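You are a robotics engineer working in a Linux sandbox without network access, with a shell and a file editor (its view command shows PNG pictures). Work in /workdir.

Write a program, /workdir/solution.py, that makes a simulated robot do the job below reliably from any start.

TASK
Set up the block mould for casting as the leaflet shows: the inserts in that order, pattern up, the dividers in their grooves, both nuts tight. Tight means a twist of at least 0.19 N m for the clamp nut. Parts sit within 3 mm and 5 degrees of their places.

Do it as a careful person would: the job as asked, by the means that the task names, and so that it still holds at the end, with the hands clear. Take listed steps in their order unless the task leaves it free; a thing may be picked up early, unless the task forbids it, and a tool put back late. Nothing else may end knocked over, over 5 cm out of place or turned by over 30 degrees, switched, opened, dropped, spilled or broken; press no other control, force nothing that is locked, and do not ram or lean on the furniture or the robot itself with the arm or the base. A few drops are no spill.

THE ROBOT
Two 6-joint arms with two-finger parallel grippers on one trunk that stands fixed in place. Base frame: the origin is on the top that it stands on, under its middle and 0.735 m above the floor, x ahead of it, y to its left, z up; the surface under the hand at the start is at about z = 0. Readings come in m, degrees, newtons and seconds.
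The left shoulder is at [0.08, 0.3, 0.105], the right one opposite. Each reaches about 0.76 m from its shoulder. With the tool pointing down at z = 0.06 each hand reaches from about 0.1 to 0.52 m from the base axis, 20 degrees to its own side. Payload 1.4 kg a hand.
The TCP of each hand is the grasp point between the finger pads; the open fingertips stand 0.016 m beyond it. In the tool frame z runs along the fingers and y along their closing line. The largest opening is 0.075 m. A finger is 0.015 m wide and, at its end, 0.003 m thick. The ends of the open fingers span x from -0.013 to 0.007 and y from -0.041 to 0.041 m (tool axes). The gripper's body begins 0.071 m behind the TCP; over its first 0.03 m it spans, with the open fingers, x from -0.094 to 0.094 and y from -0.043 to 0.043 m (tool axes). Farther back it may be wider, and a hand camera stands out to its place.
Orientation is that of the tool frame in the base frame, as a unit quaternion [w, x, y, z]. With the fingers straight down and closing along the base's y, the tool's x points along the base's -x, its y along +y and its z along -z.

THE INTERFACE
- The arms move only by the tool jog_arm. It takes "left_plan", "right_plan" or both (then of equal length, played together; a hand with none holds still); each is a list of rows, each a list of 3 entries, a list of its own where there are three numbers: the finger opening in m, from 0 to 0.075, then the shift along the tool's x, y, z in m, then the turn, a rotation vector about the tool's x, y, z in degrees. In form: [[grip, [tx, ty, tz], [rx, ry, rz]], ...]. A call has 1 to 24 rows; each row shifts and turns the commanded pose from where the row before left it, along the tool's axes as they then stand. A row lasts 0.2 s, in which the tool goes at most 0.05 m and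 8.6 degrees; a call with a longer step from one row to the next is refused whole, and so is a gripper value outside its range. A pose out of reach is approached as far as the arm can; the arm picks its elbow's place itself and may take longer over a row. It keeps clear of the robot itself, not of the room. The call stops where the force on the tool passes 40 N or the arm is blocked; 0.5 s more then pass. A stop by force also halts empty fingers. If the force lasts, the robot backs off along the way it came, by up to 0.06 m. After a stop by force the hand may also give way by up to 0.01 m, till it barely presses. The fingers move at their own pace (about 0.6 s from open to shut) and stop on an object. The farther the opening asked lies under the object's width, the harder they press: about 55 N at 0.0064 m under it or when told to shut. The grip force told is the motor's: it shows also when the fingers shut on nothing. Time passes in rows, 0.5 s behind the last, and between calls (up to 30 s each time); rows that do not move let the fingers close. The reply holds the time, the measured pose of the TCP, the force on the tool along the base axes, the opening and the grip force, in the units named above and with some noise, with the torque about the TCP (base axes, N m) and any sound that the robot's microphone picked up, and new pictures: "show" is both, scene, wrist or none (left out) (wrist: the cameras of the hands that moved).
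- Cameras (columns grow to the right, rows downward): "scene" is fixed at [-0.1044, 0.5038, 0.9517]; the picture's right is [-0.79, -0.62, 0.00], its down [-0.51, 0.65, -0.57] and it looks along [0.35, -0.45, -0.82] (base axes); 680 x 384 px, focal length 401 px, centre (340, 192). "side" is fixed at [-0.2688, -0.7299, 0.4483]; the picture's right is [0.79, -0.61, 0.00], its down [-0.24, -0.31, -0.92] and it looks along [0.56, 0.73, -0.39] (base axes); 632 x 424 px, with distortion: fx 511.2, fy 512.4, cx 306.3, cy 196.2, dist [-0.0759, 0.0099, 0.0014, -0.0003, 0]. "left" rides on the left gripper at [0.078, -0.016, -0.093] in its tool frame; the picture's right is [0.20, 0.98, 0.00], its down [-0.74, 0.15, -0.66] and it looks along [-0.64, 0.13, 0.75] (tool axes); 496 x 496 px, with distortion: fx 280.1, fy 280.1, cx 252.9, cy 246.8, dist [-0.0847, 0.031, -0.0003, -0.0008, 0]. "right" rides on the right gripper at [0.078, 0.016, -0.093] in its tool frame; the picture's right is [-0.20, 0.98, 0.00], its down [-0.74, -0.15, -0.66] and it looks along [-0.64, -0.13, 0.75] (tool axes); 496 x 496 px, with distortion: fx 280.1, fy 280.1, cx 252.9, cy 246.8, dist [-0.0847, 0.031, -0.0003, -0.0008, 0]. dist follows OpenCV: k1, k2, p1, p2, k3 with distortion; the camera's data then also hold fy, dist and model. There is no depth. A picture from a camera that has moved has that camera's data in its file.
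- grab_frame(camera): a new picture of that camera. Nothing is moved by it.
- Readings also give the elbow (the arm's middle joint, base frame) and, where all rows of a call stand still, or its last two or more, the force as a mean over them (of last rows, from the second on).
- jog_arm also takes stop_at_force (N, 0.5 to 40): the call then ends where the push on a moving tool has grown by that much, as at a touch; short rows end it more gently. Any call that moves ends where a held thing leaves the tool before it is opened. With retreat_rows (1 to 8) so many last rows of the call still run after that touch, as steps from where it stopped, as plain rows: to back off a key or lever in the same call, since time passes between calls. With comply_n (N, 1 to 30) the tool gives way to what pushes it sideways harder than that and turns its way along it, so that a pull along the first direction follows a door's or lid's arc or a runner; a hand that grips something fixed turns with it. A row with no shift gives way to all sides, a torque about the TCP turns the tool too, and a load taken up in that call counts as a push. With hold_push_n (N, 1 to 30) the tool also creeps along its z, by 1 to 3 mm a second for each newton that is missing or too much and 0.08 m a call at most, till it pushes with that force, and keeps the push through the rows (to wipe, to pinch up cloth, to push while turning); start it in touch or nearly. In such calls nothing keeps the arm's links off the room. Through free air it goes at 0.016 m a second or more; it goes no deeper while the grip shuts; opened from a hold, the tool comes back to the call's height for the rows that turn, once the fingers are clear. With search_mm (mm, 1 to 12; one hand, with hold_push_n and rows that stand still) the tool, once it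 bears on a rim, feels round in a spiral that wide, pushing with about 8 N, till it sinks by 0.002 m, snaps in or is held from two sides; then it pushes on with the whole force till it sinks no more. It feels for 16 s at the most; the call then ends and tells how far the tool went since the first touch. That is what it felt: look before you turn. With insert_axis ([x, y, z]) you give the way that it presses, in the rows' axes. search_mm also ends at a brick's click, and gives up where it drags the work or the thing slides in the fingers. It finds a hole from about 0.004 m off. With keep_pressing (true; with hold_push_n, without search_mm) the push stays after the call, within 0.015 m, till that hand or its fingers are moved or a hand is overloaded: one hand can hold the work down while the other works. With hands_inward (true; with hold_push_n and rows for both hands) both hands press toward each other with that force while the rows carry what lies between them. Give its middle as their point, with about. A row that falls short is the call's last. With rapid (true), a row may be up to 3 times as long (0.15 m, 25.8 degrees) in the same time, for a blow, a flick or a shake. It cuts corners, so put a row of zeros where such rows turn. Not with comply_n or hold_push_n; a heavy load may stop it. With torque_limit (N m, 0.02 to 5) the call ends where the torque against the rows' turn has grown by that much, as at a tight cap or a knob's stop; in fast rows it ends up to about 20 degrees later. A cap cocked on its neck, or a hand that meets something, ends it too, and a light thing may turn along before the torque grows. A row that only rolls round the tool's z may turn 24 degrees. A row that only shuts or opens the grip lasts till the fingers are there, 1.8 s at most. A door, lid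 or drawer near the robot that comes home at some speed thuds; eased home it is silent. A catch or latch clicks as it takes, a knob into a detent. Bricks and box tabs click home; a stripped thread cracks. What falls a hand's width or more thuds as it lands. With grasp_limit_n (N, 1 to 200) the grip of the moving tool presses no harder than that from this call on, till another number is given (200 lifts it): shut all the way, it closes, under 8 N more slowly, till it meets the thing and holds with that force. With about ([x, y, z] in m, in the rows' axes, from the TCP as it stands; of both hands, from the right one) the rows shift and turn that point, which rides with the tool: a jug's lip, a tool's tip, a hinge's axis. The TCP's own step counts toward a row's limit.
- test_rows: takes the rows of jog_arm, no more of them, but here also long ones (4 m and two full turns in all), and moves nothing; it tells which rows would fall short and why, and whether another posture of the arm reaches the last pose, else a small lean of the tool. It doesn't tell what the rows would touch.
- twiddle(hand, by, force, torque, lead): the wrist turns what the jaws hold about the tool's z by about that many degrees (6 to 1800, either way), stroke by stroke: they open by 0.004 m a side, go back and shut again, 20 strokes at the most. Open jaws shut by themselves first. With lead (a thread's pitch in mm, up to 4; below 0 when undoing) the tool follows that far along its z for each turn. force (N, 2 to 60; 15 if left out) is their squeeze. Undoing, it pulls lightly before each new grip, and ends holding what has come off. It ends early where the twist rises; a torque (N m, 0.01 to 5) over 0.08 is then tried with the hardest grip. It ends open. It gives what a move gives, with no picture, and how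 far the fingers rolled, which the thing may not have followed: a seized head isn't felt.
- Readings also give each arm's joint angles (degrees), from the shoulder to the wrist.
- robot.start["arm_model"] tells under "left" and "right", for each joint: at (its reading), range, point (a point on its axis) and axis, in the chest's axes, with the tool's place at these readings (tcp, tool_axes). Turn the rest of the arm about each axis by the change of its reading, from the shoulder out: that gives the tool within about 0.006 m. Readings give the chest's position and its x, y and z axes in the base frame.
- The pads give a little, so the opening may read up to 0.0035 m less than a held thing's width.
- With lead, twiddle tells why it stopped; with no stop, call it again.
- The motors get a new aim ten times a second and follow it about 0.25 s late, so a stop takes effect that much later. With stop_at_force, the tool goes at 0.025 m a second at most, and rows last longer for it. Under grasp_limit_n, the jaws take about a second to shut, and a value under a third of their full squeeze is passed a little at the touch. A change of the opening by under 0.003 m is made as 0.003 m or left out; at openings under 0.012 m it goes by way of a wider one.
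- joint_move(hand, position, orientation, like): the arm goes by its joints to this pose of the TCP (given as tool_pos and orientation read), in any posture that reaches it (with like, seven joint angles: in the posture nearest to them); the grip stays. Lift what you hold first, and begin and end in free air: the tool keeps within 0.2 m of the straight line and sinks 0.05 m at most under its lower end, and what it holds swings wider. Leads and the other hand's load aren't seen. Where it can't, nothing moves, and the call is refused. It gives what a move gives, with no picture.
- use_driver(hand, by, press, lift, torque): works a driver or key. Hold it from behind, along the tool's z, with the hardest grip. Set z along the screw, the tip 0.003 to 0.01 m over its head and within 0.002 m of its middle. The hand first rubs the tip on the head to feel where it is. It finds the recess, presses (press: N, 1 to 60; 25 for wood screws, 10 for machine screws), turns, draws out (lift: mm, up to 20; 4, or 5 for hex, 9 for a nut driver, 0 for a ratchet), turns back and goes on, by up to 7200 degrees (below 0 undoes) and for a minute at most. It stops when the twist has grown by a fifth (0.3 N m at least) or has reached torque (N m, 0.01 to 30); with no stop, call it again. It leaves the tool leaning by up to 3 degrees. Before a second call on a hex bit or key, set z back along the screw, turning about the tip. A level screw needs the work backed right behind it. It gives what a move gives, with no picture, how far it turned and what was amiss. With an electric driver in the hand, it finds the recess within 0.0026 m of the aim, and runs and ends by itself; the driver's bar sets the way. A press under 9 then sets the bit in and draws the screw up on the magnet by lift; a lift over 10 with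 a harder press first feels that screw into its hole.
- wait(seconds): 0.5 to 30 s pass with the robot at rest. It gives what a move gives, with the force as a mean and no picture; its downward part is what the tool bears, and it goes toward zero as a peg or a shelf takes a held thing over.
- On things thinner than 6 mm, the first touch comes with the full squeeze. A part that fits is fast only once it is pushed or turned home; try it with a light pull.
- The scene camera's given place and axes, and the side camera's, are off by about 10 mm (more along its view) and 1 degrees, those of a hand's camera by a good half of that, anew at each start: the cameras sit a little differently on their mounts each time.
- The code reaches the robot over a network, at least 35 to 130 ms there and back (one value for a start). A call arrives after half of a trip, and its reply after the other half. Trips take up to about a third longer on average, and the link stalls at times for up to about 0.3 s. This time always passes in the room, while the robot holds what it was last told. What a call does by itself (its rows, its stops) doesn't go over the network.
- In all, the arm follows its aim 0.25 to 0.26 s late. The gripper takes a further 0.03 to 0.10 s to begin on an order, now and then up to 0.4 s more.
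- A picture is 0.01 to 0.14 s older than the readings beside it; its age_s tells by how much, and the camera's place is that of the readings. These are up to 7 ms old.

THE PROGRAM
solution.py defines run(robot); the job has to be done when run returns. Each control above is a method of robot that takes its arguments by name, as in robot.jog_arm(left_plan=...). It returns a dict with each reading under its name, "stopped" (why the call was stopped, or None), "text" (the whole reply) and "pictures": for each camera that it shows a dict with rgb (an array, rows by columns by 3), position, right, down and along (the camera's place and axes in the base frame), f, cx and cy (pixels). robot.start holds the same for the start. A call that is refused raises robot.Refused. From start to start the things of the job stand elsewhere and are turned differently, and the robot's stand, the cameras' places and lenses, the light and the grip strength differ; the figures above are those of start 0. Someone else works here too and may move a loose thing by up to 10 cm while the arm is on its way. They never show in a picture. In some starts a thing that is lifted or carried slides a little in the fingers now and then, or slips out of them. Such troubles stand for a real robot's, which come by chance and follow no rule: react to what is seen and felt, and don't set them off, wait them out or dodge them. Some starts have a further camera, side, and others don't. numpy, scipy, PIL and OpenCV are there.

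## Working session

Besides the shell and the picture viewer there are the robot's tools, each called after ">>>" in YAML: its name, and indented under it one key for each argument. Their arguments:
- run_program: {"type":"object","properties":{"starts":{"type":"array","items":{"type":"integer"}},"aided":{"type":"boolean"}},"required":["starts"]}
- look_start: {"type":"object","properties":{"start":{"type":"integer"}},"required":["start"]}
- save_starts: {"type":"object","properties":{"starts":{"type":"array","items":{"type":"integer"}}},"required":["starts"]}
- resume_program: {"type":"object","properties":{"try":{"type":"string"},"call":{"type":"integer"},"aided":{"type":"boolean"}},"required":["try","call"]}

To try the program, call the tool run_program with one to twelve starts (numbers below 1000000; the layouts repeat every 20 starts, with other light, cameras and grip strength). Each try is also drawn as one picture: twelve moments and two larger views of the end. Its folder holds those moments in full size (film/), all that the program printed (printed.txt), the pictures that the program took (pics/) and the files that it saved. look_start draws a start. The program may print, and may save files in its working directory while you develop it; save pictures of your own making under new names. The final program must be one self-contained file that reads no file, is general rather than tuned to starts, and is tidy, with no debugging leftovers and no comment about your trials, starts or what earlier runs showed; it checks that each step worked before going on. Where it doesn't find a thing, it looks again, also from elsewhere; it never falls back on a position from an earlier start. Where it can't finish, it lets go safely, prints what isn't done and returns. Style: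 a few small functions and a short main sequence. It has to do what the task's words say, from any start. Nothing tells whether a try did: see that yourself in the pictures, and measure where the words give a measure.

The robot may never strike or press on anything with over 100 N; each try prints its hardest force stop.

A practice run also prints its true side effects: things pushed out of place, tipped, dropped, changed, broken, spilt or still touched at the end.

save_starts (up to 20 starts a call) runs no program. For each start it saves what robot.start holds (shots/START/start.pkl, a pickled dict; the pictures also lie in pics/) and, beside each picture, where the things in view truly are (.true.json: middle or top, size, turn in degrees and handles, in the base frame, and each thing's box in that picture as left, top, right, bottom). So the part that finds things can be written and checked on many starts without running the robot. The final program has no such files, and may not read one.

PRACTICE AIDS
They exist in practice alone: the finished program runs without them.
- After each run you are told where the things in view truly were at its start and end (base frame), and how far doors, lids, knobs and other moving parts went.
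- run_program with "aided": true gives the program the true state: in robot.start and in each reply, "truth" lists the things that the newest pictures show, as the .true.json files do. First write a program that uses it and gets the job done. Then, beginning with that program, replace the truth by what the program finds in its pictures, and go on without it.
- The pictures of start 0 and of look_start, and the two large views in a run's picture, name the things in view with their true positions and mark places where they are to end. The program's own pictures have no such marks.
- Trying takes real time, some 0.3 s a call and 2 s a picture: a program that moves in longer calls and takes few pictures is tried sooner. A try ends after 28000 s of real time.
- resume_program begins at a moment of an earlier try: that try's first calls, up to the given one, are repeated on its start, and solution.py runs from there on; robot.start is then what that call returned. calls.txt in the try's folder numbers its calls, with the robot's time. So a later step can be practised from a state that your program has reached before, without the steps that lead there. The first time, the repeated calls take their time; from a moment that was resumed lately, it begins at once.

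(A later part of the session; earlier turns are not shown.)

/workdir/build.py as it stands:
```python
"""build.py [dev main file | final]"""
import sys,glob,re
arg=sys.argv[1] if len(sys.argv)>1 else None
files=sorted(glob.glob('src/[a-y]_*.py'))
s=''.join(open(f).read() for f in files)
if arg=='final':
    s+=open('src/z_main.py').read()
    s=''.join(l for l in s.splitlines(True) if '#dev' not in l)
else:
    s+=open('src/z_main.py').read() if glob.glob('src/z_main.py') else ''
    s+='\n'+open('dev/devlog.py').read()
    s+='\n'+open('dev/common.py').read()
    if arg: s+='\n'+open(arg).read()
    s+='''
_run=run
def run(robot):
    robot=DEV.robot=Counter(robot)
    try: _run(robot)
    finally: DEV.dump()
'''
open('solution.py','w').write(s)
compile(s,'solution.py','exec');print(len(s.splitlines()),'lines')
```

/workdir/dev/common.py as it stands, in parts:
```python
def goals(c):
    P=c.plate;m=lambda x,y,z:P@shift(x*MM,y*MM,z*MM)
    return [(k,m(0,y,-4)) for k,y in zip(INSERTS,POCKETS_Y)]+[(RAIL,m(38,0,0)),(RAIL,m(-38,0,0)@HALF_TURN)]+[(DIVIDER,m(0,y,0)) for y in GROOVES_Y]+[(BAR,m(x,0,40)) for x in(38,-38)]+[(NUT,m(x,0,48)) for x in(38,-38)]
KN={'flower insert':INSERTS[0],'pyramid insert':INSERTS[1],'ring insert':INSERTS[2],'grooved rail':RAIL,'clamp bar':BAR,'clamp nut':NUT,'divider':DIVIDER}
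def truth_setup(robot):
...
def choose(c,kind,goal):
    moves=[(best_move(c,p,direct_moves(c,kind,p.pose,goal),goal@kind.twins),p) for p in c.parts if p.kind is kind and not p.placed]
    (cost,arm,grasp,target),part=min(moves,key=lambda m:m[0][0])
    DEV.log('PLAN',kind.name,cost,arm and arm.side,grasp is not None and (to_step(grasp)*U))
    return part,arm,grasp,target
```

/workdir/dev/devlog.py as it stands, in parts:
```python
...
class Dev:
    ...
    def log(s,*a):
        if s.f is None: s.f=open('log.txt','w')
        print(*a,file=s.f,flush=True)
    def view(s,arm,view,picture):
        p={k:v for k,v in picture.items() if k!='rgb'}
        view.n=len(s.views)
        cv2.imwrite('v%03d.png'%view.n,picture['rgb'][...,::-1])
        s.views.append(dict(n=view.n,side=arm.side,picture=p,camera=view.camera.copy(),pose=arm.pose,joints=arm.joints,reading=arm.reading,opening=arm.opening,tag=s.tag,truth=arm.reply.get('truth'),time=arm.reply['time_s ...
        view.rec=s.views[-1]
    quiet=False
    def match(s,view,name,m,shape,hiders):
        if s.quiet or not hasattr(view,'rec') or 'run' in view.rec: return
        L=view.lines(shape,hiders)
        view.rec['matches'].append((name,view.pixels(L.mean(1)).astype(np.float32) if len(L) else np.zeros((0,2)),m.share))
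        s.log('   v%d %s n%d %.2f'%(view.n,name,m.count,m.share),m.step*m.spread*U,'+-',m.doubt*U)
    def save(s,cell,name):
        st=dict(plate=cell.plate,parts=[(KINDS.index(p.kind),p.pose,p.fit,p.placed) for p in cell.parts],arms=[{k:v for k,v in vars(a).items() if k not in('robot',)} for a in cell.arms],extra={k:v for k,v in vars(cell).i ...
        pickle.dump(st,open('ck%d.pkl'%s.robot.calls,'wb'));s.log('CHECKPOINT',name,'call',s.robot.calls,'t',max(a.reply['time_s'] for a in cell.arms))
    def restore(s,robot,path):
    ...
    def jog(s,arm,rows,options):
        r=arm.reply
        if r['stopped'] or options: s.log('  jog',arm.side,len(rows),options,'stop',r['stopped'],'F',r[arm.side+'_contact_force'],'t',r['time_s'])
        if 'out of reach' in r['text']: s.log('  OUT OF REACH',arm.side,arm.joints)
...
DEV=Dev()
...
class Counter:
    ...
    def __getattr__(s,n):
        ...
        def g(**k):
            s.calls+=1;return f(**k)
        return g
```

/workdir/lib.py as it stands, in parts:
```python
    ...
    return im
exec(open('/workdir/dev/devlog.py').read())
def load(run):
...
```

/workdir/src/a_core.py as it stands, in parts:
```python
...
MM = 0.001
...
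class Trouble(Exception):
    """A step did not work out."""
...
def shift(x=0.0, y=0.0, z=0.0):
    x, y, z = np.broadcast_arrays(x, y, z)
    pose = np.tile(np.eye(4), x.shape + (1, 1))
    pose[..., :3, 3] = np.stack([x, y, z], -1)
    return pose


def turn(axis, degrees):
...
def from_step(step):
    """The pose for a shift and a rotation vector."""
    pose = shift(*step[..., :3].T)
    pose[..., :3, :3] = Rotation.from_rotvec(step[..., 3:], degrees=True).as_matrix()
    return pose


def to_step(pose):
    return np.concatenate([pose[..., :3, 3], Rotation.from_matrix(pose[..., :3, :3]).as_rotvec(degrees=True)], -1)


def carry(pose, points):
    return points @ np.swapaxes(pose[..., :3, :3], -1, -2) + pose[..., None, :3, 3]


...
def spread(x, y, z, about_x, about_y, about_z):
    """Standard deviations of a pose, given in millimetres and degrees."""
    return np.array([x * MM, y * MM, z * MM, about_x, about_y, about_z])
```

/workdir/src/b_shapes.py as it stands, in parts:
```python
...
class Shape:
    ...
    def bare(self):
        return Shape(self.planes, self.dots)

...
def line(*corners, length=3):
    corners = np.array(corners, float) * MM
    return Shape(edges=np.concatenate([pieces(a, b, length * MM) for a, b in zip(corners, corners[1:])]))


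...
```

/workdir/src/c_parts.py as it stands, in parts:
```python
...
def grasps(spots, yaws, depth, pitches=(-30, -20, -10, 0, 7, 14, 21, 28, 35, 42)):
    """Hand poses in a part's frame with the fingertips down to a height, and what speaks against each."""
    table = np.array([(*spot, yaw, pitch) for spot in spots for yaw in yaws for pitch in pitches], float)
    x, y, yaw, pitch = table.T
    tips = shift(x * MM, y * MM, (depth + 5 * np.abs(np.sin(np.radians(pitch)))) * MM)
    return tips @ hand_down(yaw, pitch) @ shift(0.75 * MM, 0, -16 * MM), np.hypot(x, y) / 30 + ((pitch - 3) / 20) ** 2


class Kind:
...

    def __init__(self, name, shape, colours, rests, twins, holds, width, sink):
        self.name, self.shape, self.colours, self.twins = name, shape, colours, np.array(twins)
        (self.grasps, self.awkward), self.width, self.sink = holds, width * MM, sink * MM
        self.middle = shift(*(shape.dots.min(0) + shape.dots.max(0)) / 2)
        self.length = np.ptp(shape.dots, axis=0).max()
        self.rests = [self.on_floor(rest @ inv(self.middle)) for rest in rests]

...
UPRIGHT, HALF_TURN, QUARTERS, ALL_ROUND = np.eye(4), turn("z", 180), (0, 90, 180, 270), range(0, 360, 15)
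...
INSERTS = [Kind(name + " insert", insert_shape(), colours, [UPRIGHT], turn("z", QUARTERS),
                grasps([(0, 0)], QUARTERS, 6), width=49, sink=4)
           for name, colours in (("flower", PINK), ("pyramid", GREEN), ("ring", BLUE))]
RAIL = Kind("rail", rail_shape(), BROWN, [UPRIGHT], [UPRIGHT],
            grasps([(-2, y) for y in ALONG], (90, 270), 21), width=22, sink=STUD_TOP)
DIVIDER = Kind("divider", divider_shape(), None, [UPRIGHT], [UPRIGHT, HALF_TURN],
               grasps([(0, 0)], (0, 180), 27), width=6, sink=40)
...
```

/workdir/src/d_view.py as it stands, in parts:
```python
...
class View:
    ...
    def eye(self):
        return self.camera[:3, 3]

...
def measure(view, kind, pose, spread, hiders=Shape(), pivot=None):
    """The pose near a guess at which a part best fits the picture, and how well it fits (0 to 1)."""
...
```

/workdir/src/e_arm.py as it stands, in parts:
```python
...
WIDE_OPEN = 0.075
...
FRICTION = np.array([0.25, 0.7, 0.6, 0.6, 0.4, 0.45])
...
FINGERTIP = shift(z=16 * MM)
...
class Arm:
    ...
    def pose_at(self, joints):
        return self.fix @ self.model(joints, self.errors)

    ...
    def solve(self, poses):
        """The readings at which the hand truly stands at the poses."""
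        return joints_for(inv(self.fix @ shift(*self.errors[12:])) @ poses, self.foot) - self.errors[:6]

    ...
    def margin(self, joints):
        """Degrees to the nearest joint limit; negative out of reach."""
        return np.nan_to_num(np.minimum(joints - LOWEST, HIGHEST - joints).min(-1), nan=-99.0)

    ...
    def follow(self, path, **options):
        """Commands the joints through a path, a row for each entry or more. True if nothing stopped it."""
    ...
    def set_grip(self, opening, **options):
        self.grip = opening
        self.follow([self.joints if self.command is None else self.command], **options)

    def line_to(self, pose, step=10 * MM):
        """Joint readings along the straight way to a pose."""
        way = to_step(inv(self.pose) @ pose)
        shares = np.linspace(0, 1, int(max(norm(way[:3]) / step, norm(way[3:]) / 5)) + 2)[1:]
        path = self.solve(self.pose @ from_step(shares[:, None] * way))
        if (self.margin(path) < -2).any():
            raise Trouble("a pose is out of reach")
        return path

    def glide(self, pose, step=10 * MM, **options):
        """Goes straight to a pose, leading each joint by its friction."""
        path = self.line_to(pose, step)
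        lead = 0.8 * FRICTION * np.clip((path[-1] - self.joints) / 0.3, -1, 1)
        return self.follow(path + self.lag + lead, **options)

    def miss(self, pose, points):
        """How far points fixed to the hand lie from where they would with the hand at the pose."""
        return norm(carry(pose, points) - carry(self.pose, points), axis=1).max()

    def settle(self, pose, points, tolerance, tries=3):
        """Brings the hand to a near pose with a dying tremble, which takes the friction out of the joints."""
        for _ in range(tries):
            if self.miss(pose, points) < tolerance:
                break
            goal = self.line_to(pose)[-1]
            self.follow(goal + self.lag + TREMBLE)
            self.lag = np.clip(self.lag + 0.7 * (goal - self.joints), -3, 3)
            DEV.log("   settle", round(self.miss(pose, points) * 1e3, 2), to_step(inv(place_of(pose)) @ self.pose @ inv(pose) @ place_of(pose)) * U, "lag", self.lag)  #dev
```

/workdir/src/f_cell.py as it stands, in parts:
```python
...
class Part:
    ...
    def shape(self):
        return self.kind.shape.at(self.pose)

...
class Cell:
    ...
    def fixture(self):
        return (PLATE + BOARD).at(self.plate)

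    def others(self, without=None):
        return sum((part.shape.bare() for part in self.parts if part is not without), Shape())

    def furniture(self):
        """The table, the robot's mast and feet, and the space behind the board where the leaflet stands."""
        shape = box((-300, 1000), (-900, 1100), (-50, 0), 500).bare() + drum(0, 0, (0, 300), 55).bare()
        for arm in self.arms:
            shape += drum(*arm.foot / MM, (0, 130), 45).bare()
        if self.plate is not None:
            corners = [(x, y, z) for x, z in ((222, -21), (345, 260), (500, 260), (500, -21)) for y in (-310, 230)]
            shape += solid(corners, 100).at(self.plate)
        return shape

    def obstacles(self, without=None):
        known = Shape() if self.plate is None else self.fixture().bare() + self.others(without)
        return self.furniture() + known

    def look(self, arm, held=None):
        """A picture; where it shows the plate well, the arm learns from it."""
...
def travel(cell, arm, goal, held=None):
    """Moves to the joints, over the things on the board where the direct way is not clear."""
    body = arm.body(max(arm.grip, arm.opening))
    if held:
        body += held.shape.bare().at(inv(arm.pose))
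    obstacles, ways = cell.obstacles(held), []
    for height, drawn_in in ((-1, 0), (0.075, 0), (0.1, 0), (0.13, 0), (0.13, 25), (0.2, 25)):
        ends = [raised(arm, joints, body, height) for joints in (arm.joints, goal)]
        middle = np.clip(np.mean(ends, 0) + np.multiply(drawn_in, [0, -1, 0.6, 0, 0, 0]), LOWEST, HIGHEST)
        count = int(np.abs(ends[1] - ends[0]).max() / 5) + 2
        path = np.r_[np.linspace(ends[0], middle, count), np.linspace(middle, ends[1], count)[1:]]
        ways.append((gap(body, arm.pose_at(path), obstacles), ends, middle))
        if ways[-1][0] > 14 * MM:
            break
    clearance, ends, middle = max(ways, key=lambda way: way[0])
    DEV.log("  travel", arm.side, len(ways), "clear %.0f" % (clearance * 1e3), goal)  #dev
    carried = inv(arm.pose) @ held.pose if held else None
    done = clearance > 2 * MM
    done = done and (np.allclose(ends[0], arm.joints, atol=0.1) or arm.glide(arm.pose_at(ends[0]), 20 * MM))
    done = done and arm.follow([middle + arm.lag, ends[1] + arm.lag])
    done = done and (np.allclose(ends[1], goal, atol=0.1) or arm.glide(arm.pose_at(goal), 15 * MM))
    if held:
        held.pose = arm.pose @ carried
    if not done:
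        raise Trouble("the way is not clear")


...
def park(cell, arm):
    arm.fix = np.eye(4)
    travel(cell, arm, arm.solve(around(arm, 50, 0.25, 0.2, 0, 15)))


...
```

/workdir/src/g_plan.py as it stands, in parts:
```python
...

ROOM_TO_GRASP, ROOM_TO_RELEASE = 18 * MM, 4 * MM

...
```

```bash
cd /workdir; python3 - <<'EOF'
import re
s=open('dev/devlog.py').read()
s=s.replace("s.calls+=1;return f(**k)","s.calls+=1;r=f(**k)\n            if r.get('truth'): DEV.truth=r['truth']\n            return r")
s=s.replace("truth=arm.reply.get('truth')","truth=s.truth")
s=s.replace("    quiet=False\n","""    quiet=False;truth=None
    def true(s,part,ref=None):
        if not s.truth: return ''
        ts=[t for t in s.truth if KN.get(t['name']) is part.kind]
        if not ts: return 'TRUE ?'
        t=min(ts,key=lambda t:norm(part.middle-t['centre']))
        ref=part.pose if ref is None else ref
        c=(ref@part.kind.middle)[:3,3]+[0,0,.0006*(part.kind in INSERTS)]
        yaw=np.degrees(np.arctan2(ref[1,0],ref[0,0]))
        return 'TRUE %s tilt %s dyaw %.1f'%((np.array(t['centre'])-c)*1e3,t.get('tilt'),(t['yaw']-yaw+45)%90-45)
""")
s=s.replace("""if r['stopped'] or options: s.log('  jog',arm.side,len(rows),options,'stop',r['stopped'],'F',r[arm.side+'_contact_force'],'t',r['time_s'])""",
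"""if r['stopped'] or set(options)-{'grasp_limit_n'}: s.log('  jog',arm.side,len(rows),{k:(np.round(v,2).tolist()) for k,v in options.items()},'F',r[arm.side+'_contact_force'],'t',r['time_s'],'|',r['text'].split('time_s')[0].strip().replace('\\n',' ')[:400])""")
open('dev/devlog.py','w').write(s)
s=open('src/c_parts.py').read()
s=s.replace("def __init__(self, name, shape, colours, rests, twins, holds, width, sink):","def __init__(self, name, shape, colours, rests, twins, holds, width, sink, squeeze=200):")
s=s.replace("self.width, self.sink = holds, width * MM, sink * MM","self.width, self.sink, self.squeeze = holds, width * MM, sink * MM, squeeze")
s=s.replace("width=49, sink=4)","width=49, sink=4, squeeze=12)")
open('src/c_parts.py','w').write(s)
EOF
cat > src/h_act.py <<'EOF'


# ---------------------------------------------------------------- taking and setting down

TIPS = np.array([[0, -0.02, 0.016], [0, 0.02, 0.016]])


def glance(cell, arm, part):
    """Looks at the part in the hand; gives its pose in the hand."""
    held = inv(arm.pose) @ part.pose
    view = cell.look(arm, part)
    squash = np.eye(4)
    if part.kind in INSERTS:
        squash[:3, :3] += ((arm.opening + 0.5 * MM) / part.kind.width - 1) * np.outer(held[1, :3], held[1, :3])
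    pose, fit = measure(view, part.kind, arm.pose @ held @ squash, spread(2, 0.6, 1, 1, 3, 1), cell.hiders(part), arm.pose @ FINGERTIP)
    part.pose = pose @ inv(squash)
    DEV.log("   held fit %.2f" % fit, "opening", arm.opening, DEV.true(part))  #dev
    return inv(arm.pose) @ part.pose


def pick(cell, arm, part, grasp):
    kind = part.kind
    above = shift(z=part.shape.dots[:, 2].max() + 14 * MM - (part.pose @ grasp @ FINGERTIP)[2, 3])
    arm.grip = kind.width + ROOM_TO_GRASP
    travel(cell, arm, arm.solve(above @ part.pose @ grasp))
    view = cell.look(arm)
    tilt = 1.5 if kind.length > 0.055 else 6
    part.pose, fit = measure(view, kind, part.pose, spread(5, 5, 3, tilt, tilt, 3), cell.hiders(part))
    DEV.log("  pick fit %.2f" % fit, DEV.true(part))  #dev
    if fit < 0.4:
        raise Trouble("the %s is not where it was" % kind.name)
    target = part.pose @ grasp
    if arm.miss(above @ target, TIPS) > 3 * MM:
        arm.glide(above @ target)
    arm.glide(target)
    DEV.log("  glide miss", arm.miss(target, TIPS))  #dev
    arm.settle(target, TIPS, 1.5 * MM, 2)
    held = inv(arm.pose) @ part.pose
    arm.set_grip(0.0, grasp_limit_n=kind.squeeze)
    DEV.log("  closed", arm.opening, arm.reply[arm.side + "_gripper_force"])  #dev
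    if not arm.glide(shift(z=25 * MM) @ arm.pose):
        raise Trouble("the %s did not come up" % kind.name)
    part.pose = arm.pose @ inv(grasp)
    DEV.log("  in hand", to_step(grasp @ glance(cell, arm, part)) * U, "expected", to_step(grasp @ held) * U)  #dev


def carry_over(cell, arm, part, pose, tolerance):
    """Brings the held part to a pose by eye."""
    held = inv(arm.pose) @ part.pose
    travel(cell, arm, arm.solve(shift(z=10 * MM) @ pose @ inv(held)), part)
    for round in range(4):
        held = glance(cell, arm, part)
        points = carry(held, part.kind.shape.dots[part.kind.shape.dots[:, 2] < MM])
        DEV.log("  off", to_step(inv(pose) @ part.pose) * U, arm.miss(pose @ inv(held), points, 0.3) * 1e3)  #dev
        if arm.miss(pose @ inv(held), points, 0.3) < 1.5 * tolerance:
            break
        if round == 0:
            arm.glide(pose @ inv(held))
        arm.settle(pose @ inv(held), points, tolerance, 2, 0.3)
        part.pose = arm.pose @ held
    return held
EOF
python3 - <<'EOF'
s=open('/workdir/src/e_arm.py').read()
s=s.replace('''    def miss(self, pose, points):
        """How far points fixed to the hand lie from where they would with the hand at the pose."""
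        return norm(carry(pose, points) - carry(self.pose, points), axis=1).max()

    def settle(self, pose, points, tolerance, tries=3):''','''    def miss(self, pose, points, upright=1.0):
        """How far points fixed to the hand lie from where they would with the hand at the pose."""
        return norm((carry(pose, points) - carry(self.pose, points)) * [1, 1, upright], axis=1).max()

    def settle(self, pose, points, tolerance, tries=3, upright=1.0):''')
s=s.replace("if self.miss(pose, points) < tolerance:","if self.miss(pose, points, upright) < tolerance:")
s=s.replace("self.lag + 0.7 * (goal - self.joints)","self.lag + 0.4 * (goal - self.joints)")
s=s.replace("round(self.miss(pose, points) * 1e3, 2)","round(self.miss(pose, points, upright) * 1e3, 2)")
open('/workdir/src/e_arm.py','w').write(s)
s=open('/workdir/src/f_cell.py').read()
s=s.replace('''    def furniture(self):''','''    def hiders(self, without=None):
        return self.fixture().bare() + self.others(without)

    def furniture(self):''')
s=s.replace("self.fixture().bare() + self.others(without)\n        return self.furniture()","self.hiders(without)\n        return self.furniture()")
open('/workdir/src/f_cell.py','w').write(s)
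EOF
cat >> dev/common.py <<'EOF'
def retruth(c,robot,part):
    for cam in ('scene','left','right'):
        tr=robot.grab_frame(camera=cam).get('truth') or []
        ts=[t for t in tr if KN.get(t['name']) is part.kind and all(p is part or p.kind is not part.kind or norm(p.middle-t['centre'])>.012 for p in c.parts)]
        if ts:
            t=min(ts,key=lambda t:norm(part.middle-t['centre']));k=part.kind;DEV.log('RETRUTH',t)
            part.pose=shift(*t['centre'])@turn('z',t['yaw']+(-90 if k is RAIL else 90))@inv(k.middle);return t['tilt']<20
EOF
cat > dev/m2.py <<'EOF'
def put(c,robot,kind,goal,state):
    part,arm,grasp,target=choose(c,kind,goal);state['part']=part
    if state.get('arm') not in(None,arm): park(c,state['arm'])
    state['arm']=arm
    pick(c,arm,part,grasp)
    held=carry_over(c,arm,part,shift(z=kind.sink+5*MM)@target,1*MM)
    DEV.save(c,'over '+kind.name)
    rep=lambda t:DEV.log('  ',t,to_step(inv(target)@arm.pose@held)*U,arm.reply[arm.side+'_contact_force'])
    for k in range(2):
        arm.jog(np.zeros((6,6)),hold_push_n=10,search_mm=5,insert_axis=(-arm.pose[2,:3]).tolist());rep('down')
        part.pose=arm.pose@held;held=glance(c,arm,part);rep('seen '+DEV.true(part,target))
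        if (inv(target)@part.pose)[2,3]<2*MM: break
    arm.set_grip(kind.width+5*MM);rep('open')
    arm.glide(shift(z=35*MM)@arm.pose)
    v=c.look(arm);part.pose,fit=measure(v,kind,target,spread(1,1,2,2,2,1),c.hiders(part));part.placed=True
    DEV.log('RESULT',kind.name,round(fit,2),to_step(inv(target)@part.pose)*U,DEV.true(part,target))
    DEV.save(c,'placed '+kind.name)
def run(robot):
    c=truth_setup(robot);DEV.save(c,'setup');state={}
    for kind,goal in goals(c)[:3]:
        for k in range(3):
            try: put(c,robot,kind,goal,state);break
            except Trouble as e:
                DEV.log('TROUBLE',e);A=state['arm'];A.set_grip(WIDE_OPEN);park(c,A);retruth(c,robot,state['part'])
EOF
python3 build.py dev/m2.py
```

```text
1059 lines
```

>>> run_program:
  starts: [3,10,17,18,0]
  aided: true

```text
start 3: the program crashed; ended at 110 s after 53 calls; force stops 0; side effects: none; picture: runs/011_start3/film.png
truly, at the start (base frame, m): flower insert middle [0.131, 0.177, 0.01], turned -26.0 degrees; pyramid insert middle [0.234, 0.391, 0.019], turned -180.0 degrees; ring insert middle [0.276, 0.141, 0.019], turned 105.0 degrees; grooved rail middle [0.343, 0.376, 0.029], turned 104.0 degrees; clamp bar middle [0.38, -0.34, 0.021], turned -91.0 degrees; grooved rail middle [0.46, 0.246, 0.029], turned 69.0 degrees; clamp bar middle [0.44, -0.34, 0.021], turned -89.0 degrees; divider middle [0.26, -0.255, 0.029], turned -90.0 degrees; divider middle [0.26, -0.3, 0.029], turned -90.0 degrees; divider middle [0.26, -0.345, 0.029], turned -90.0 degrees; divider middle [0.26, -0.39, 0.029], turned -90.0 degrees; clamp nut middle [0.173, -0.476, 0.017], turned 123.0 degrees; clamp nut middle [0.325, -0.298, 0.017], turned 123.0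 degrees; block mould work board middle [0.35, -0.04, 0.011], turned -90.0 degrees; mould base middle [0.33, -0.04, 0.045], turned -90.0 degrees; leaflet middle [0.654, -0.066, 0.133], turned -87.0 degrees
truly, at the end (base frame, m): flower insert middle [0.331, 0.015, 0.027], turned -90.0 degrees; pyramid insert middle [0.234, 0.391, 0.019], turned -180.0 degrees; ring insert middle [0.276, 0.141, 0.019], turned 105.0 degrees; grooved rail middle [0.343, 0.375, 0.029], turned 104.0 degrees; clamp bar middle [0.38, -0.34, 0.021], turned -91.0 degrees; grooved rail middle [0.46, 0.246, 0.029], turned 69.0 degrees; clamp bar middle [0.44, -0.34, 0.021], turned -89.0 degrees; divider middle [0.26, -0.255, 0.029], turned -90.0 degrees; divider middle [0.26, -0.3, 0.029], turned -90.0 degrees; divider middle [0.26, -0.345, 0.029], turned -90.0 degrees; divider middle [0.26, -0.39, 0.029], turned -90.0 degrees; clamp nut middle [0.173, -0.476, 0.017], turned 123.0 degrees; clamp nut middle [0.325, -0.298, 0.017], turned 123.0 degrees
Traceback (most recent call last):
  File "solution.py", line 1058, in run
    try: _run(robot)
         ~~~~^^^^^^^
  File "solution.py", line 1051, in run
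    try: put(c,robot,kind,goal,state);break
         ~~~^^^^^^^^^^^^^^^^^^^^^^^^^
  File "solution.py", line 1034, in put
    pick(c,arm,part,grasp)
    ~~~~^^^^^^^^^^^^^^^^^^
  File "solution.py", line 900, in pick
    above = shift(z=part.shape.dots[:, 2].max() + 14 * MM - (part.pose @ grasp @ FINGERTIP)[2, 3])
                                                             ~~~~~~~~~~^~~~~~~
ValueError: matmul: Input operand 1 does not have enough dimensions (has 0, gufunc core with signature (n?,k),(k,m?)->(n?,m?) requires 1)

start 10: the program crashed; ended at 91 s after 49 calls; force stops 0; side effects: none; picture: runs/011_start10/film.png
truly, at the start (base frame, m): flower insert middle [0.272, 0.506, 0.019], turned 50.0 degrees; pyramid insert middle [0.177, 0.547, 0.019], turned 117.0 degrees; ring insert middle [0.212, 0.037, 0.019], turned 41.0 degrees; grooved rail middle [0.352, 0.405, 0.029], turned -89.0 degrees; clamp bar middle [0.38, -0.19, 0.021], turned -91.0 degrees; grooved rail middle [0.411, 0.372, 0.029], turned 94.0 degrees; clamp bar middle [0.44, -0.19, 0.021], turned -89.0 degrees; divider middle [0.26, -0.105, 0.029], turned -90.0 degrees; divider middle [0.26, -0.15, 0.029], turned -90.0 degrees; divider middle [0.26, -0.195, 0.029], turned -90.0 degrees; divider middle [0.26, -0.24, 0.029], turned -90.0 degrees; clamp nut middle [0.206, -0.278, 0.017], turned -95.0 degrees; clamp nut middle [0.377, -0.334, 0.017], turned -54.0 degrees; mould base middle [0.33, 0.11, 0.045], turned -90.0 degrees; block mould work board middle [0.35, 0.11, 0.011], turned -90.0 degrees; leaflet middle [0.652, 0.069, 0.133], turned -89.0 degrees
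truly, at the end (base frame, m): flower insert middle [0.331, 0.166, 0.027], turned -90.0 degrees; pyramid insert middle [0.177, 0.547, 0.019], turned 117.0 degrees; ring insert middle [0.212, 0.037, 0.019], turned 41.0 degrees; grooved rail middle [0.352, 0.405, 0.029], turned -89.0 degrees; clamp bar middle [0.38, -0.19, 0.021], turned -91.0 degrees; grooved rail middle [0.411, 0.372, 0.029], turned 94.0 degrees; clamp bar middle [0.44, -0.19, 0.021], turned -89.0 degrees; divider middle [0.26, -0.105, 0.029], turned -90.0 degrees; divider middle [0.26, -0.15, 0.029], turned -90.0 degrees; divider middle [0.26, -0.195, 0.029], turned -90.0 degrees; divider middle [0.26, -0.24, 0.029], turned -90.0 degrees; clamp nut middle [0.206, -0.278, 0.017], turned -95.0 degrees; clamp nut middle [0.377, -0.334, 0.017], turned -54.0 degrees; mould base middle [0.33, 0.11, 0.045], turned -90.0 degrees; block mould work board middle [0.35, 0.11, 0.011], turned -90.0 degrees
Traceback (most recent call last):
  File "solution.py", line 1058, in run
    try: _run(robot)
         ~~~~^^^^^^^
  File "solution.py", line 1051, in run
    try: put(c,robot,kind,goal,state);break
         ~~~^^^^^^^^^^^^^^^^^^^^^^^^^
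  File "solution.py", line 1034, in put
    pick(c,arm,part,grasp)
    ~~~~^^^^^^^^^^^^^^^^^^
  File "solution.py", line 900, in pick
    above = shift(z=part.shape.dots[:, 2].max() + 14 * MM - (part.pose @ grasp @ FINGERTIP)[2, 3])
                                                             ~~~~~~~~~~^~~~~~~
ValueError: matmul: Input operand 1 does not have enough dimensions (has 0, gufunc core with signature (n?,k),(k,m?)->(n?,m?) requires 1)

start 17: the program crashed; ended at 122 s after 52 calls; force stops 0; side effects: none; picture: runs/011_start17/film.png
truly, at the start (base frame, m): flower insert middle [0.252, 0.23, 0.019], turned -20.0 degrees; pyramid insert middle [0.316, 0.46, 0.019], turned 58.0 degrees; ring insert middle [0.156, 0.481, 0.01], turned -8.0 degrees; grooved rail middle [0.402, 0.405, 0.029], turned -89.0 degrees; clamp bar middle [0.43, -0.19, 0.021], turned -91.0 degrees; grooved rail middle [0.454, 0.516, 0.029], turned -97.0 degrees; clamp bar middle [0.49, -0.19, 0.021], turned -89.0 degrees; divider middle [0.31, -0.105, 0.029], turned -90.0 degrees; divider middle [0.31, -0.15, 0.029], turned -90.0 degrees; divider middle [0.31, -0.195, 0.029], turned -90.0 degrees; divider middle [0.31, -0.24, 0.029], turned -90.0 degrees; clamp nut middle [0.247, -0.309, 0.017], turned -136.0 degrees; clamp nut middle [0.362, -0.338, 0.017], turned -15.0 degrees; mould base middle [0.38, 0.11, 0.045], turned -90.0 degrees; block mould work board middle [0.4, 0.11, 0.011], turned -90.0 degrees; leaflet middle [0.703, 0.128, 0.133], turned -91.0 degrees
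truly, at the end (base frame, m): flower insert middle [0.384, 0.165, 0.029], turned -89.0 degrees; pyramid insert middle [0.316, 0.46, 0.019], turned 58.0 degrees; ring insert middle [0.156, 0.481, 0.01], turned -8.0 degrees; grooved rail middle [0.402, 0.405, 0.029], turned -89.0 degrees; clamp bar middle [0.43, -0.19, 0.021], turned -91.0 degrees; grooved rail middle [0.454, 0.516, 0.029], turned -97.0 degrees; clamp bar middle [0.49, -0.19, 0.021], turned -89.0 degrees; divider middle [0.31, -0.105, 0.029], turned -90.0 degrees; divider middle [0.31, -0.15, 0.029], turned -90.0 degrees; divider middle [0.31, -0.195, 0.029], turned -90.0 degrees; divider middle [0.31, -0.24, 0.029], turned -90.0 degrees; clamp nut middle [0.247, -0.309, 0.017], turned -136.0 degrees; clamp nut middle [0.362, -0.338, 0.017], turned -15.0 degrees; mould base middle [0.38, 0.109, 0.045], turned -90.0 degrees
Traceback (most recent call last):
  File "solution.py", line 1058, in run
    try: _run(robot)
         ~~~~^^^^^^^
  File "solution.py", line 1051, in run
    try: put(c,robot,kind,goal,state);break
         ~~~^^^^^^^^^^^^^^^^^^^^^^^^^
  File "solution.py", line 1034, in put
    pick(c,arm,part,grasp)
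    ~~~~^^^^^^^^^^^^^^^^^^
  File "solution.py", line 900, in pick
    above = shift(z=part.shape.dots[:, 2].max() + 14 * MM - (part.pose @ grasp @ FINGERTIP)[2, 3])
                                                             ~~~~~~~~~~^~~~~~~
ValueError: matmul: Input operand 1 does not have enough dimensions (has 0, gufunc core with signature (n?,k),(k,m?)->(n?,m?) requires 1)

start 18: the program crashed; ended at 89 s after 46 calls; force stops 0; side effects: none; picture: runs/011_start18/film.png
truly, at the start (base frame, m): flower insert middle [0.245, 0.142, 0.019], turned -133.0 degrees; pyramid insert middle [0.235, 0.307, 0.019], turned 173.0 degrees; ring insert middle [0.249, 0.032, 0.019], turned -107.0 degrees; grooved rail middle [0.402, 0.255, 0.029], turned -89.0 degrees; clamp bar middle [0.43, -0.34, 0.021], turned -91.0 degrees; grooved rail middle [0.503, 0.225, 0.029], turned 54.0 degrees; clamp bar middle [0.49, -0.34, 0.021], turned -89.0 degrees; divider middle [0.31, -0.255, 0.029], turned -90.0 degrees; divider middle [0.31, -0.3, 0.029], turned -90.0 degrees; divider middle [0.31, -0.345, 0.029], turned -90.0 degrees; divider middle [0.31, -0.39, 0.029], turned -90.0 degrees; clamp nut middle [0.179, -0.131, 0.008], turned -146.0 degrees; clamp nut middle [0.375, -0.387, 0.017], turned 150.0 degrees; block mould work board middle [0.4, -0.04, 0.011], turned -90.0 degrees; mould base middle [0.38, -0.04, 0.045], turned -90.0 degrees; leaflet middle [0.711, -0.063, 0.133], turned -89.0 degrees
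truly, at the end (base frame, m): flower insert middle [0.381, 0.015, 0.027], turned 180.0 degrees; pyramid insert middle [0.235, 0.307, 0.019], turned 173.0 degrees; ring insert middle [0.249, 0.032, 0.019], turned -107.0 degrees; grooved rail middle [0.402, 0.255, 0.029], turned -89.0 degrees; clamp bar middle [0.43, -0.34, 0.021], turned -91.0 degrees; grooved rail middle [0.503, 0.225, 0.029], turned 54.0 degrees; clamp bar middle [0.49, -0.34, 0.021], turned -89.0 degrees; divider middle [0.31, -0.255, 0.029], turned -90.0 degrees; divider middle [0.31, -0.3, 0.029], turned -90.0 degrees; divider middle [0.31, -0.345, 0.029], turned -90.0 degrees; divider middle [0.31, -0.39, 0.029], turned -90.0 degrees; clamp nut middle [0.179, -0.131, 0.008], turned -146.0 degrees; clamp nut middle [0.375, -0.387, 0.017], turned 150.0 degrees
Traceback (most recent call last):
  File "solution.py", line 1058, in run
    try: _run(robot)
         ~~~~^^^^^^^
  File "solution.py", line 1051, in run
    try: put(c,robot,kind,goal,state);break
         ~~~^^^^^^^^^^^^^^^^^^^^^^^^^
  File "solution.py", line 1034, in put
    pick(c,arm,part,grasp)
    ~~~~^^^^^^^^^^^^^^^^^^
  File "solution.py", line 900, in pick
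    above = shift(z=part.shape.dots[:, 2].max() + 14 * MM - (part.pose @ grasp @ FINGERTIP)[2, 3])
                                                             ~~~~~~~~~~^~~~~~~
ValueError: matmul: Input operand 1 does not have enough dimensions (has 0, gufunc core with signature (n?,k),(k,m?)->(n?,m?) requires 1)

start 0: the program crashed; ended at 104 s after 50 calls; force stops 0; side effects: none; picture: runs/011_start0/film.png
truly, at the start (base frame, m): flower insert middle [0.171, 0.205, 0.019], turned -82.0 degrees; pyramid insert middle [0.162, 0.373, 0.017], turned 146.0 degrees; ring insert middle [0.15, -0.075, 0.014], turned 90.0 degrees; grooved rail middle [0.341, 0.423, 0.029], turned -85.0 degrees; clamp bar middle [0.38, -0.29, 0.021], turned -91.0 degrees; grooved rail middle [0.506, 0.352, 0.029], turned 165.0 degrees; clamp bar middle [0.44, -0.29, 0.021], turned -89.0 degrees; divider middle [0.26, -0.205, 0.029], turned -90.0 degrees; divider middle [0.26, -0.25, 0.029], turned -90.0 degrees; divider middle [0.26, -0.295, 0.029], turned -90.0 degrees; divider middle [0.26, -0.34, 0.029], turned -90.0 degrees; clamp nut middle [0.16, -0.415, 0.01], turned 81.0 degrees; clamp nut middle [0.355, -0.449, 0.011], turned -164.0 degrees; mould base middle [0.33, 0.01, 0.045], turned -90.0 degrees; block mould work board middle [0.35, 0.01, 0.011], turned -90.0 degrees; leaflet middle [0.653, -0.005, 0.133], turned -90.0 degrees
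truly, at the end (base frame, m): flower insert middle [0.33, 0.066, 0.027], turned -180.0 degrees; pyramid insert middle [0.162, 0.373, 0.017], turned 146.0 degrees; ring insert middle [0.15, -0.075, 0.014], turned 90.0 degrees; grooved rail middle [0.341, 0.423, 0.029], turned -85.0 degrees; clamp bar middle [0.38, -0.29, 0.021], turned -91.0 degrees; grooved rail middle [0.507, 0.352, 0.029], turned 165.0 degrees; clamp bar middle [0.44, -0.29, 0.021], turned -89.0 degrees; divider middle [0.26, -0.205, 0.029], turned -90.0 degrees; divider middle [0.26, -0.25, 0.029], turned -90.0 degrees; divider middle [0.26, -0.295, 0.029], turned -90.0 degrees; divider middle [0.26, -0.34, 0.029], turned -90.0 degrees; clamp nut middle [0.16, -0.415, 0.01], turned 81.0 degrees; clamp nut middle [0.355, -0.449, 0.011], turned -164.0 degrees
Traceback (most recent call last):
  File "solution.py", line 1058, in run
    try: _run(robot)
         ~~~~^^^^^^^
  File "solution.py", line 1051, in run
    try: put(c,robot,kind,goal,state);break
         ~~~^^^^^^^^^^^^^^^^^^^^^^^^^
  File "solution.py", line 1034, in put
    pick(c,arm,part,grasp)
    ~~~~^^^^^^^^^^^^^^^^^^
  File "solution.py", line 900, in pick
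    above = shift(z=part.shape.dots[:, 2].max() + 14 * MM - (part.pose @ grasp @ FINGERTIP)[2, 3])
                                                             ~~~~~~~~~~^~~~~~~
ValueError: matmul: Input operand 1 does not have enough dimensions (has 0, gufunc core with signature (n?,k),(k,m?)->(n?,m?) requires 1)
```

```bash
cd /workdir; python3 - <<'EOF'
s=open('build.py').read()
s=s.replace("    try: _run(robot)\n","    try: _run(robot)\n    except Exception:\n        import traceback;DEV.log(traceback.format_exc());print('EXC')\n")
open('build.py','w').write(s)
EOF
for r in 011_start3 011_start17; do sed -n '/PLAN/,$p' runs/$r/log.txt | grep -v "fixture\|  v[0-9]" | cut -c1-520; done;  for r in 0 10 18; do grep "hold_push\|seen\|RESULT\|closed" runs/011_start$r/log.txt | cut -c1-420; done
```

```text
PLAN flower insert 2.6472550552594862 left [  0.     2.69  22.4  123.66 123.66  -7.56]
  travel left 2 clear 32 [-60.5  -29.24 141.74  55.01  -2.2  -33.94]
  pick fit 0.75 TRUE [ 4.61  1.05 -0.27] tilt 0 dyaw 0.4
  glide miss 0.0019773212526897977
   settle 1.67 [-0.5   1.06 -1.02  0.3   0.16  0.  ] lag [-0.01 -0.07 -0.07  0.   -0.01 -0.01]
   settle 1.3 [-0.9   0.76  0.51 -0.2   0.02 -0.04] lag [ 0.01  0.16 -0.13 -0.1  -0.05 -0.  ]
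  closed 0.0475 11.0
   held fit 0.47 opening 0.0475 TRUE [ 4.83  1.53 -1.95] tilt 1 dyaw 0.1
  in hand [-0.03 -0.38 -1.94  0.74  0.1  -0.68] expected [-0.2  -1.1  -0.55  0.07 -0.19  0.03]
  travel left 3 clear 29 [-50.45  25.51  85.58  56.27   6.54  38.98]
   held fit 0.77 opening 0.0473 TRUE [0.5  0.42 0.4 ] tilt 1 dyaw -0.3
  off [ 2.49 -2.4   9.1   0.15  0.04  0.32] 4.554097843562087
   settle 1.42 [-0.8  -0.3  -3.37  0.06  0.09 -0.16] lag [ 0.05  0.09 -0.34  0.13 -0.07 -0.02]
   settle 1.26 [-0.26  1.06 -0.7   0.2   0.11 -0.09] lag [ 0.03  0.08 -0.39  0.1  -0.05 -0.08]
   held fit 0.77 opening 0.0473 TRUE [0.46 0.39 0.73] tilt 1 dyaw -0.2
  off [ 0.54  1.64 -1.23  0.21  0.02  0.16] 1.861448132385443
   settle 1.06 [ 0.52  0.93 -1.07 -0.04  0.26  0.01] lag [-0.07  0.04 -0.43  0.12 -0.15 -0.16]
   settle 0.56 [-0.42 -0.11 -1.21  0.24 -0.01  0.08] lag [-0.02 -0.02 -0.45  0.14 -0.08 -0.09]
   held fit 0.78 opening 0.0473 TRUE [-0.39  0.31  0.86] tilt 1 dyaw -0.3
  off [ 0.38  0.73 -1.36  0.26  0.05  0.25] 1.0697641048533824
CHECKPOINT over flower insert call 45 t 82.4
  jog left 6 {'hold_push_n': 10, 'search_mm': 5, 'insert_axis': [0.13, -0.0, 0.99]} F [0.4, 2.6, 8.2] t 100.6 | 
   down [ 0.63 -1.76 -4.85  0.79 -0.66  0.41] [0.4, 2.6, 8.2]
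   held fit 0.75 opening 0.0475 TRUE [-0.15  0.35  0.51] tilt 0 dyaw -0.6
   seen TRUE [ 1.  -1.  -0.5] tilt 0 dyaw 0.0 [ 1.29 -1.41 -1.   -0.41 -0.86  0.61] [0.4, 2.6, 8.2]
   open [ 1.59 -0.51  0.84 -0.34 -0.76  0.6 ] [0.6, -0.7, 1.4]
RESULT flower insert 0.82 [ 0.81 -0.26 -0.25 -0.1  -0.66  0.35] TRUE [ 1.  -1.   0.5] tilt 0 dyaw 0.0
CHECKPOINT placed flower insert call 51 t 104.0
PLAN pyramid insert inf None False
  travel left 3 clear 30 [53.45 -9.15 93.88 73.64  2.64  3.67]
PLAN flower insert 2.583009782864277 left [  0.     2.69  22.4  123.66 123.66  -7.56]
  travel left 2 clear 42 [-20.35 -12.56 129.4   52.67   1.28  -0.75]
  pick fit 0.81 TRUE [ 0.01 -0.09  0.36] tilt 0 dyaw 0.1
  glide miss 0.0024882605881700118
   settle 2.69 [-2.32  0.25 -1.19  0.05  0.21 -0.04] lag [ 0.06  0.09 -0.19  0.02 -0.01  0.04]
   settle 0.46 [ 0.06 -0.29 -0.29 -0.14 -0.11  0.05] lag [ 0.06  0.13 -0.24  0.09 -0.04  0.07]
  closed 0.0477 8.9
   held fit 0.60 opening 0.0477 TRUE [-0.18 -0.02 -0.26] tilt 0 dyaw 0.3
  in hand [ 0.09  0.47  0.2   0.41 -0.19 -0.12] expected [ 0.29  0.21  0.29  0.16 -0.09 -0.06]
  travel left 3 clear 29 [-26.25  16.48  99.04  57.89   7.83  63.16]
   held fit 0.84 opening 0.0477 TRUE [0.13 0.21 0.19] tilt 1 dyaw 0.1
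  off [ 1.86  2.88 10.31  0.57  0.09 -0.08] 4.70934841918995
   settle 1.1 [-0.78  0.05 -1.92  0.1   0.23 -0.08] lag [ 0.07  0.06 -0.33  0.15 -0.05  0.05]
   settle 1.6 [-0.99  0.93 -1.31  0.17  0.16  0.17] lag [ 0.06  0.05 -0.46  0.2  -0.01  0.11]
   held fit 0.86 opening 0.0477 TRUE [-0.42 -0.33  0.31] tilt 0 dyaw 0.1
  off [-1.62 -0.66 -1.81  0.05  0.27 -0.13] 1.9172080092059565
   settle 0.83 [-0.63  0.08 -0.48  0.14  0.36 -0.06] lag [ 0.07 -0.04 -0.38  0.06 -0.03  0.09]
   held fit 0.86 opening 0.0477 TRUE [0.4  0.41 0.13] tilt 0 dyaw -0.1
  off [-0.43  0.6  -0.63  0.09  0.23  0.06] 0.8067675629726156
CHECKPOINT over flower insert call 42 t 76.5
  jog left 6 {'hold_push_n': 10, 'search_mm': 5, 'insert_axis': [0.13, 0.0, 0.99]} F [0.0, 1.4, 8.4] t 94.8 | 
   down [ 4.06 -2.91 -0.39  2.12 -2.95  0.19] [0.0, 1.4, 8.4]
   held fit 0.84 opening 0.0477 TRUE [-0.15  0.03  0.78] tilt 5 dyaw 0.4
   seen TRUE [ 4.  -1.   3.5] tilt 5 dyaw 0.0 [ 4.82 -1.12  2.75 -0.58 -4.28 -0.44] [0.0, 1.4, 8.4]
  jog left 6 {'hold_push_n': 10, 'search_mm': 5, 'insert_axis': [0.09, -0.05, 0.99]} F [-1.5, 2.8, 7.3] t 112.4 | 
   down [ 3.9  -1.66  1.29 -2.34 -6.22  0.43] [-1.5, 2.8, 7.3]
   held fit 0.81 opening 0.0477 TRUE [-0.39 -0.31  0.44] tilt 6 dyaw 0.5
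   seen TRUE [ 3.  -1.   2.5] tilt 6 dyaw 1.0 [ 4.4  -0.76  2.12 -0.46 -6.57  0.48] [-1.5, 2.8, 7.3]
   open [ 6.95  0.48  4.16 -0.21 -7.29  0.5 ] [1.5, 0.4, 0.9]
RESULT flower insert 0.9 [ 4.21 -0.31  2.53 -0.19 -5.15  0.04] TRUE [ 4.  -1.   2.5] tilt 7 dyaw 1.0
CHECKPOINT placed flower insert call 50 t 115.7
PLAN pyramid insert inf None False
  travel left 2 clear 16 [52.21 -7.95 93.   76.47  1.78  1.82]
  closed 0.0477 7.1
  jog left 6 {'hold_push_n': 10, 'search_mm': 5, 'insert_axis': [0.12, -0.01, 0.99]} F [-2.7, -0.4, 7.2] t 93.7 | 
   seen TRUE [0.  0.  1.5] tilt 2 dyaw 0.0 [ 0.37 -0.05  0.79  1.05 -2.25  0.15] [-2.7, -0.4, 7.2]
RESULT flower insert 0.9 [ 0.21 -0.09 -0.35  0.36 -0.27  0.22] TRUE [0.  0.  0.5] tilt 0 dyaw 0.0
  closed 0.0476 11.5
  jog left 6 {'hold_push_n': 10, 'search_mm': 5, 'insert_axis': [0.13, -0.0, 0.99]} F [-0.7, -2.2, 7.9] t 80.4 | 
   seen TRUE [1.  0.  1.5] tilt 3 dyaw 0.0 [ 1.03 -0.26  1.21 -3.24 -0.28 -0.13] [-0.7, -2.2, 7.9]
RESULT flower insert 0.86 [ 0.67 -0.27 -0.47 -0.07 -0.19 -0.28] TRUE [1.  0.  0.5] tilt 0 dyaw 0.0
  closed 0.0477 8.4
  jog left 6 {'hold_push_n': 10, 'search_mm': 5, 'insert_axis': [0.13, 0.01, 0.99]} F [-3.8, 2.0, 6.6] t 79.1 | 
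   seen TRUE [1.  0.  1.5] tilt 2 dyaw 0.0 [ 0.81  0.56  1.38  0.22 -2.61 -0.33] [-3.8, 2.0, 6.6]
RESULT flower insert 0.87 [ 0.72  0.57 -0.4  -0.11 -0.4  -0.24] TRUE [ 1.  -1.   0.5] tilt 0 dyaw 0.0
```

```bash
cd /workdir; python3 - <<'EOF'
s=open('/workdir/src/e_arm.py').read()
a=s.index("    def line_to(self");b=s.index("    def miss(self")
s=s[:a]+'''    def line(self, start, end, step):
        """Joint readings along the straight way between two poses."""
        way = to_step(inv(start) @ end)
        shares = np.linspace(0, 1, int(max(norm(way[:3]), norm(way[3:]) * 2 * MM) / step) + 2)
        path = self.solve(start @ from_step(shares[:, None] * way))
        if (self.margin(path) < -2).any():
            raise Trouble("a pose is out of reach")
        return path

    def glide(self, *poses, step=10 * MM, **options):
        """Goes straight from pose to pose, leading each joint by its friction."""
        legs = [self.line(start, end, step) for start, end in zip((self.pose,) + poses, poses)]
        led = [leg[1:] + 0.8 * FRICTION * np.clip((leg[-1] - leg[0]) / 0.3, -1, 1) for leg in legs]
        return self.follow(np.concatenate(led) + self.lag, **options)

    def relax(self):
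        """Stops pressing on what the hand touches."""
        self.follow([self.joints + self.lag])

'''+s[b:]
s=s.replace("goal = self.line_to(pose)[-1]","goal = self.line(self.pose, pose, 1)[-1]")
open('/workdir/src/e_arm.py','w').write(s)
s=open('/workdir/src/f_cell.py').read()
s=s.replace("arm.glide(arm.pose_at(ends[0]), 20 * MM)","arm.glide(arm.pose_at(ends[0]), step=20 * MM)").replace("arm.glide(arm.pose_at(goal), 15 * MM)","arm.glide(arm.pose_at(goal), step=15 * MM)")
open('/workdir/src/f_cell.py','w').write(s)
s=open('/workdir/src/g_plan.py').read()
s=s.replace("18 * MM, 4 * MM","18 * MM, 2.5 * MM")
open('/workdir/src/g_plan.py','w').write(s)
s=open('/workdir/src/c_parts.py').read()
s=s.replace("squeeze=12","squeeze=22").replace("grasps([(0, 0)], QUARTERS, 6)","grasps([(0, 0)], QUARTERS, 7)")
open('/workdir/src/c_parts.py','w').write(s)
s=open('/workdir/src/h_act.py').read()
s=s.replace("(arm.opening + 0.5 * MM)","(arm.opening + 0.7 * MM)")
open('/workdir/src/h_act.py','w').write(s)
s=open('/workdir/dev/devlog.py').read()
s=s.replace("r['text'].split('time_s')[0].strip().replace('\\n',' ')[:400]","r['stopped'],' / '.join(l for l in r['text'].splitlines() if not l.startswith(('left_','right_','time_s','chest','truth')))[:500]")
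open('/workdir/dev/devlog.py','w').write(s)
EOF
cat > dev/m2.py <<'EOF'
def tipped(target,corner,x,y,z,ax,ay):
    """tilted about a bottom corner (mm), which is moved by x, y, z"""
    c=shift(*np.multiply(corner,MM));sx,sy=np.sign(corner[:2])
    return target@c@shift(x*sx*MM,y*sy*MM,z*MM)@turn('y',ay*sx)@turn('x',-ax*sy)@inv(c)
def put(c,robot,kind,goal,state):
    part,arm,grasp,target=choose(c,kind,goal);state['part']=part
    if arm is None: raise Trouble('no move')
    if state.get('arm') not in(None,arm): park(c,state['arm'])
    state['arm']=arm
    pick(c,arm,part,grasp)
    rep=lambda t:DEV.log('  ',t,to_step(inv(target)@arm.pose@held)*U,arm.reply[arm.side+'_contact_force'])
    def see(t):
        nonlocal held
        rep(t);part.pose=arm.pose@held;held=glance(c,arm,part);rep('seen '+DEV.true(part,target))
        return (inv(target)@part.pose)[2,3]
    if kind in INSERTS:
        tw=inv(goal)@target;P=lambda *a:tipped(goal,(24.5,24.5,0),*a)@tw
        held=carry_over(c,arm,part,P(-2,-2,8,3.5,3.5),1.3*MM);DEV.save(c,'over '+kind.name)
        arm.glide(P(-2,-2,0,3.5,3.5)@inv(held),step=3*MM);see('dip')
        arm.glide(P(4,4,-1,3.5,3.5)@inv(held),step=2*MM);see('slid')
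        arm.glide(P(4,4,-3,0,0)@inv(held),step=2*MM);see('flat')
    elif kind is DIVIDER:
        tw=inv(goal)@target;P=lambda *a:tipped(goal,(30,0,0),*a)@tw
        held=carry_over(c,arm,part,P(-2,0,44,0,5),.6*MM);DEV.save(c,'over '+kind.name)
        arm.glide(P(-2,0,35,0,5)@inv(held),step=3*MM);z=see('dip')
        for k in range(3):
            if z<39*MM: break
            arm.glide(*[P(-2,0,35,0,5)@shift(y=y*MM)@inv(held) for y in(2,-2,1,0)],step=1*MM);z=see('sweep')
        arm.glide(P(4,0,35,0,5)@inv(held),step=2*MM);see('slid')
        arm.glide(P(4,0,33,0,0)@inv(held),P(2,0,25,0,0)@inv(held),step=2*MM);see('flat')
        arm.glide(P(0,0,-3,0,0)@inv(held),step=4*MM);see('down')
    else:
        held=carry_over(c,arm,part,shift(z=kind.sink+5*MM)@target,1*MM);DEV.save(c,'over '+kind.name)
        arm.glide(shift(z=kind.sink-6*MM)@target@inv(held),step=3*MM);see('stud')
        arm.glide(shift(z=kind.sink-16*MM)@target@inv(held),step=3*MM);z=see('posts')
        if z>kind.sink-10*MM:
            arm.jog(np.zeros((6,6)),hold_push_n=10,search_mm=4,insert_axis=(-arm.pose[2,:3]).tolist());see('search')
        arm.glide(shift(z=-3*MM)@target@inv(held),step=5*MM);see('down')
    arm.relax()
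    arm.set_grip(kind.width+3*MM);rep('open')
    arm.glide(shift(z=35*MM)@arm.pose)
    v=c.look(arm);part.pose,fit=measure(v,kind,target,spread(1,1,2,2,2,1),c.hiders(part));part.placed=True
    DEV.log('RESULT',kind.name,round(fit,2),to_step(inv(target)@part.pose)*U,DEV.true(part,target));part.pose=target
    DEV.save(c,'placed '+kind.name)
def run(robot):
    c=truth_setup(robot);DEV.save(c,'setup');state={}
    for kind,goal in goals(c)[:11]:
        for k in range(3):
            try: put(c,robot,kind,goal,state);break
            except Trouble as e:
                DEV.log('TROUBLE',e);A=state['arm'];A.set_grip(min(WIDE_OPEN,kind.width+15*MM));park(c,A)
                if not retruth(c,robot,state['part']): return
EOF
python3 build.py dev/m2.py
```

```text
1093 lines
```

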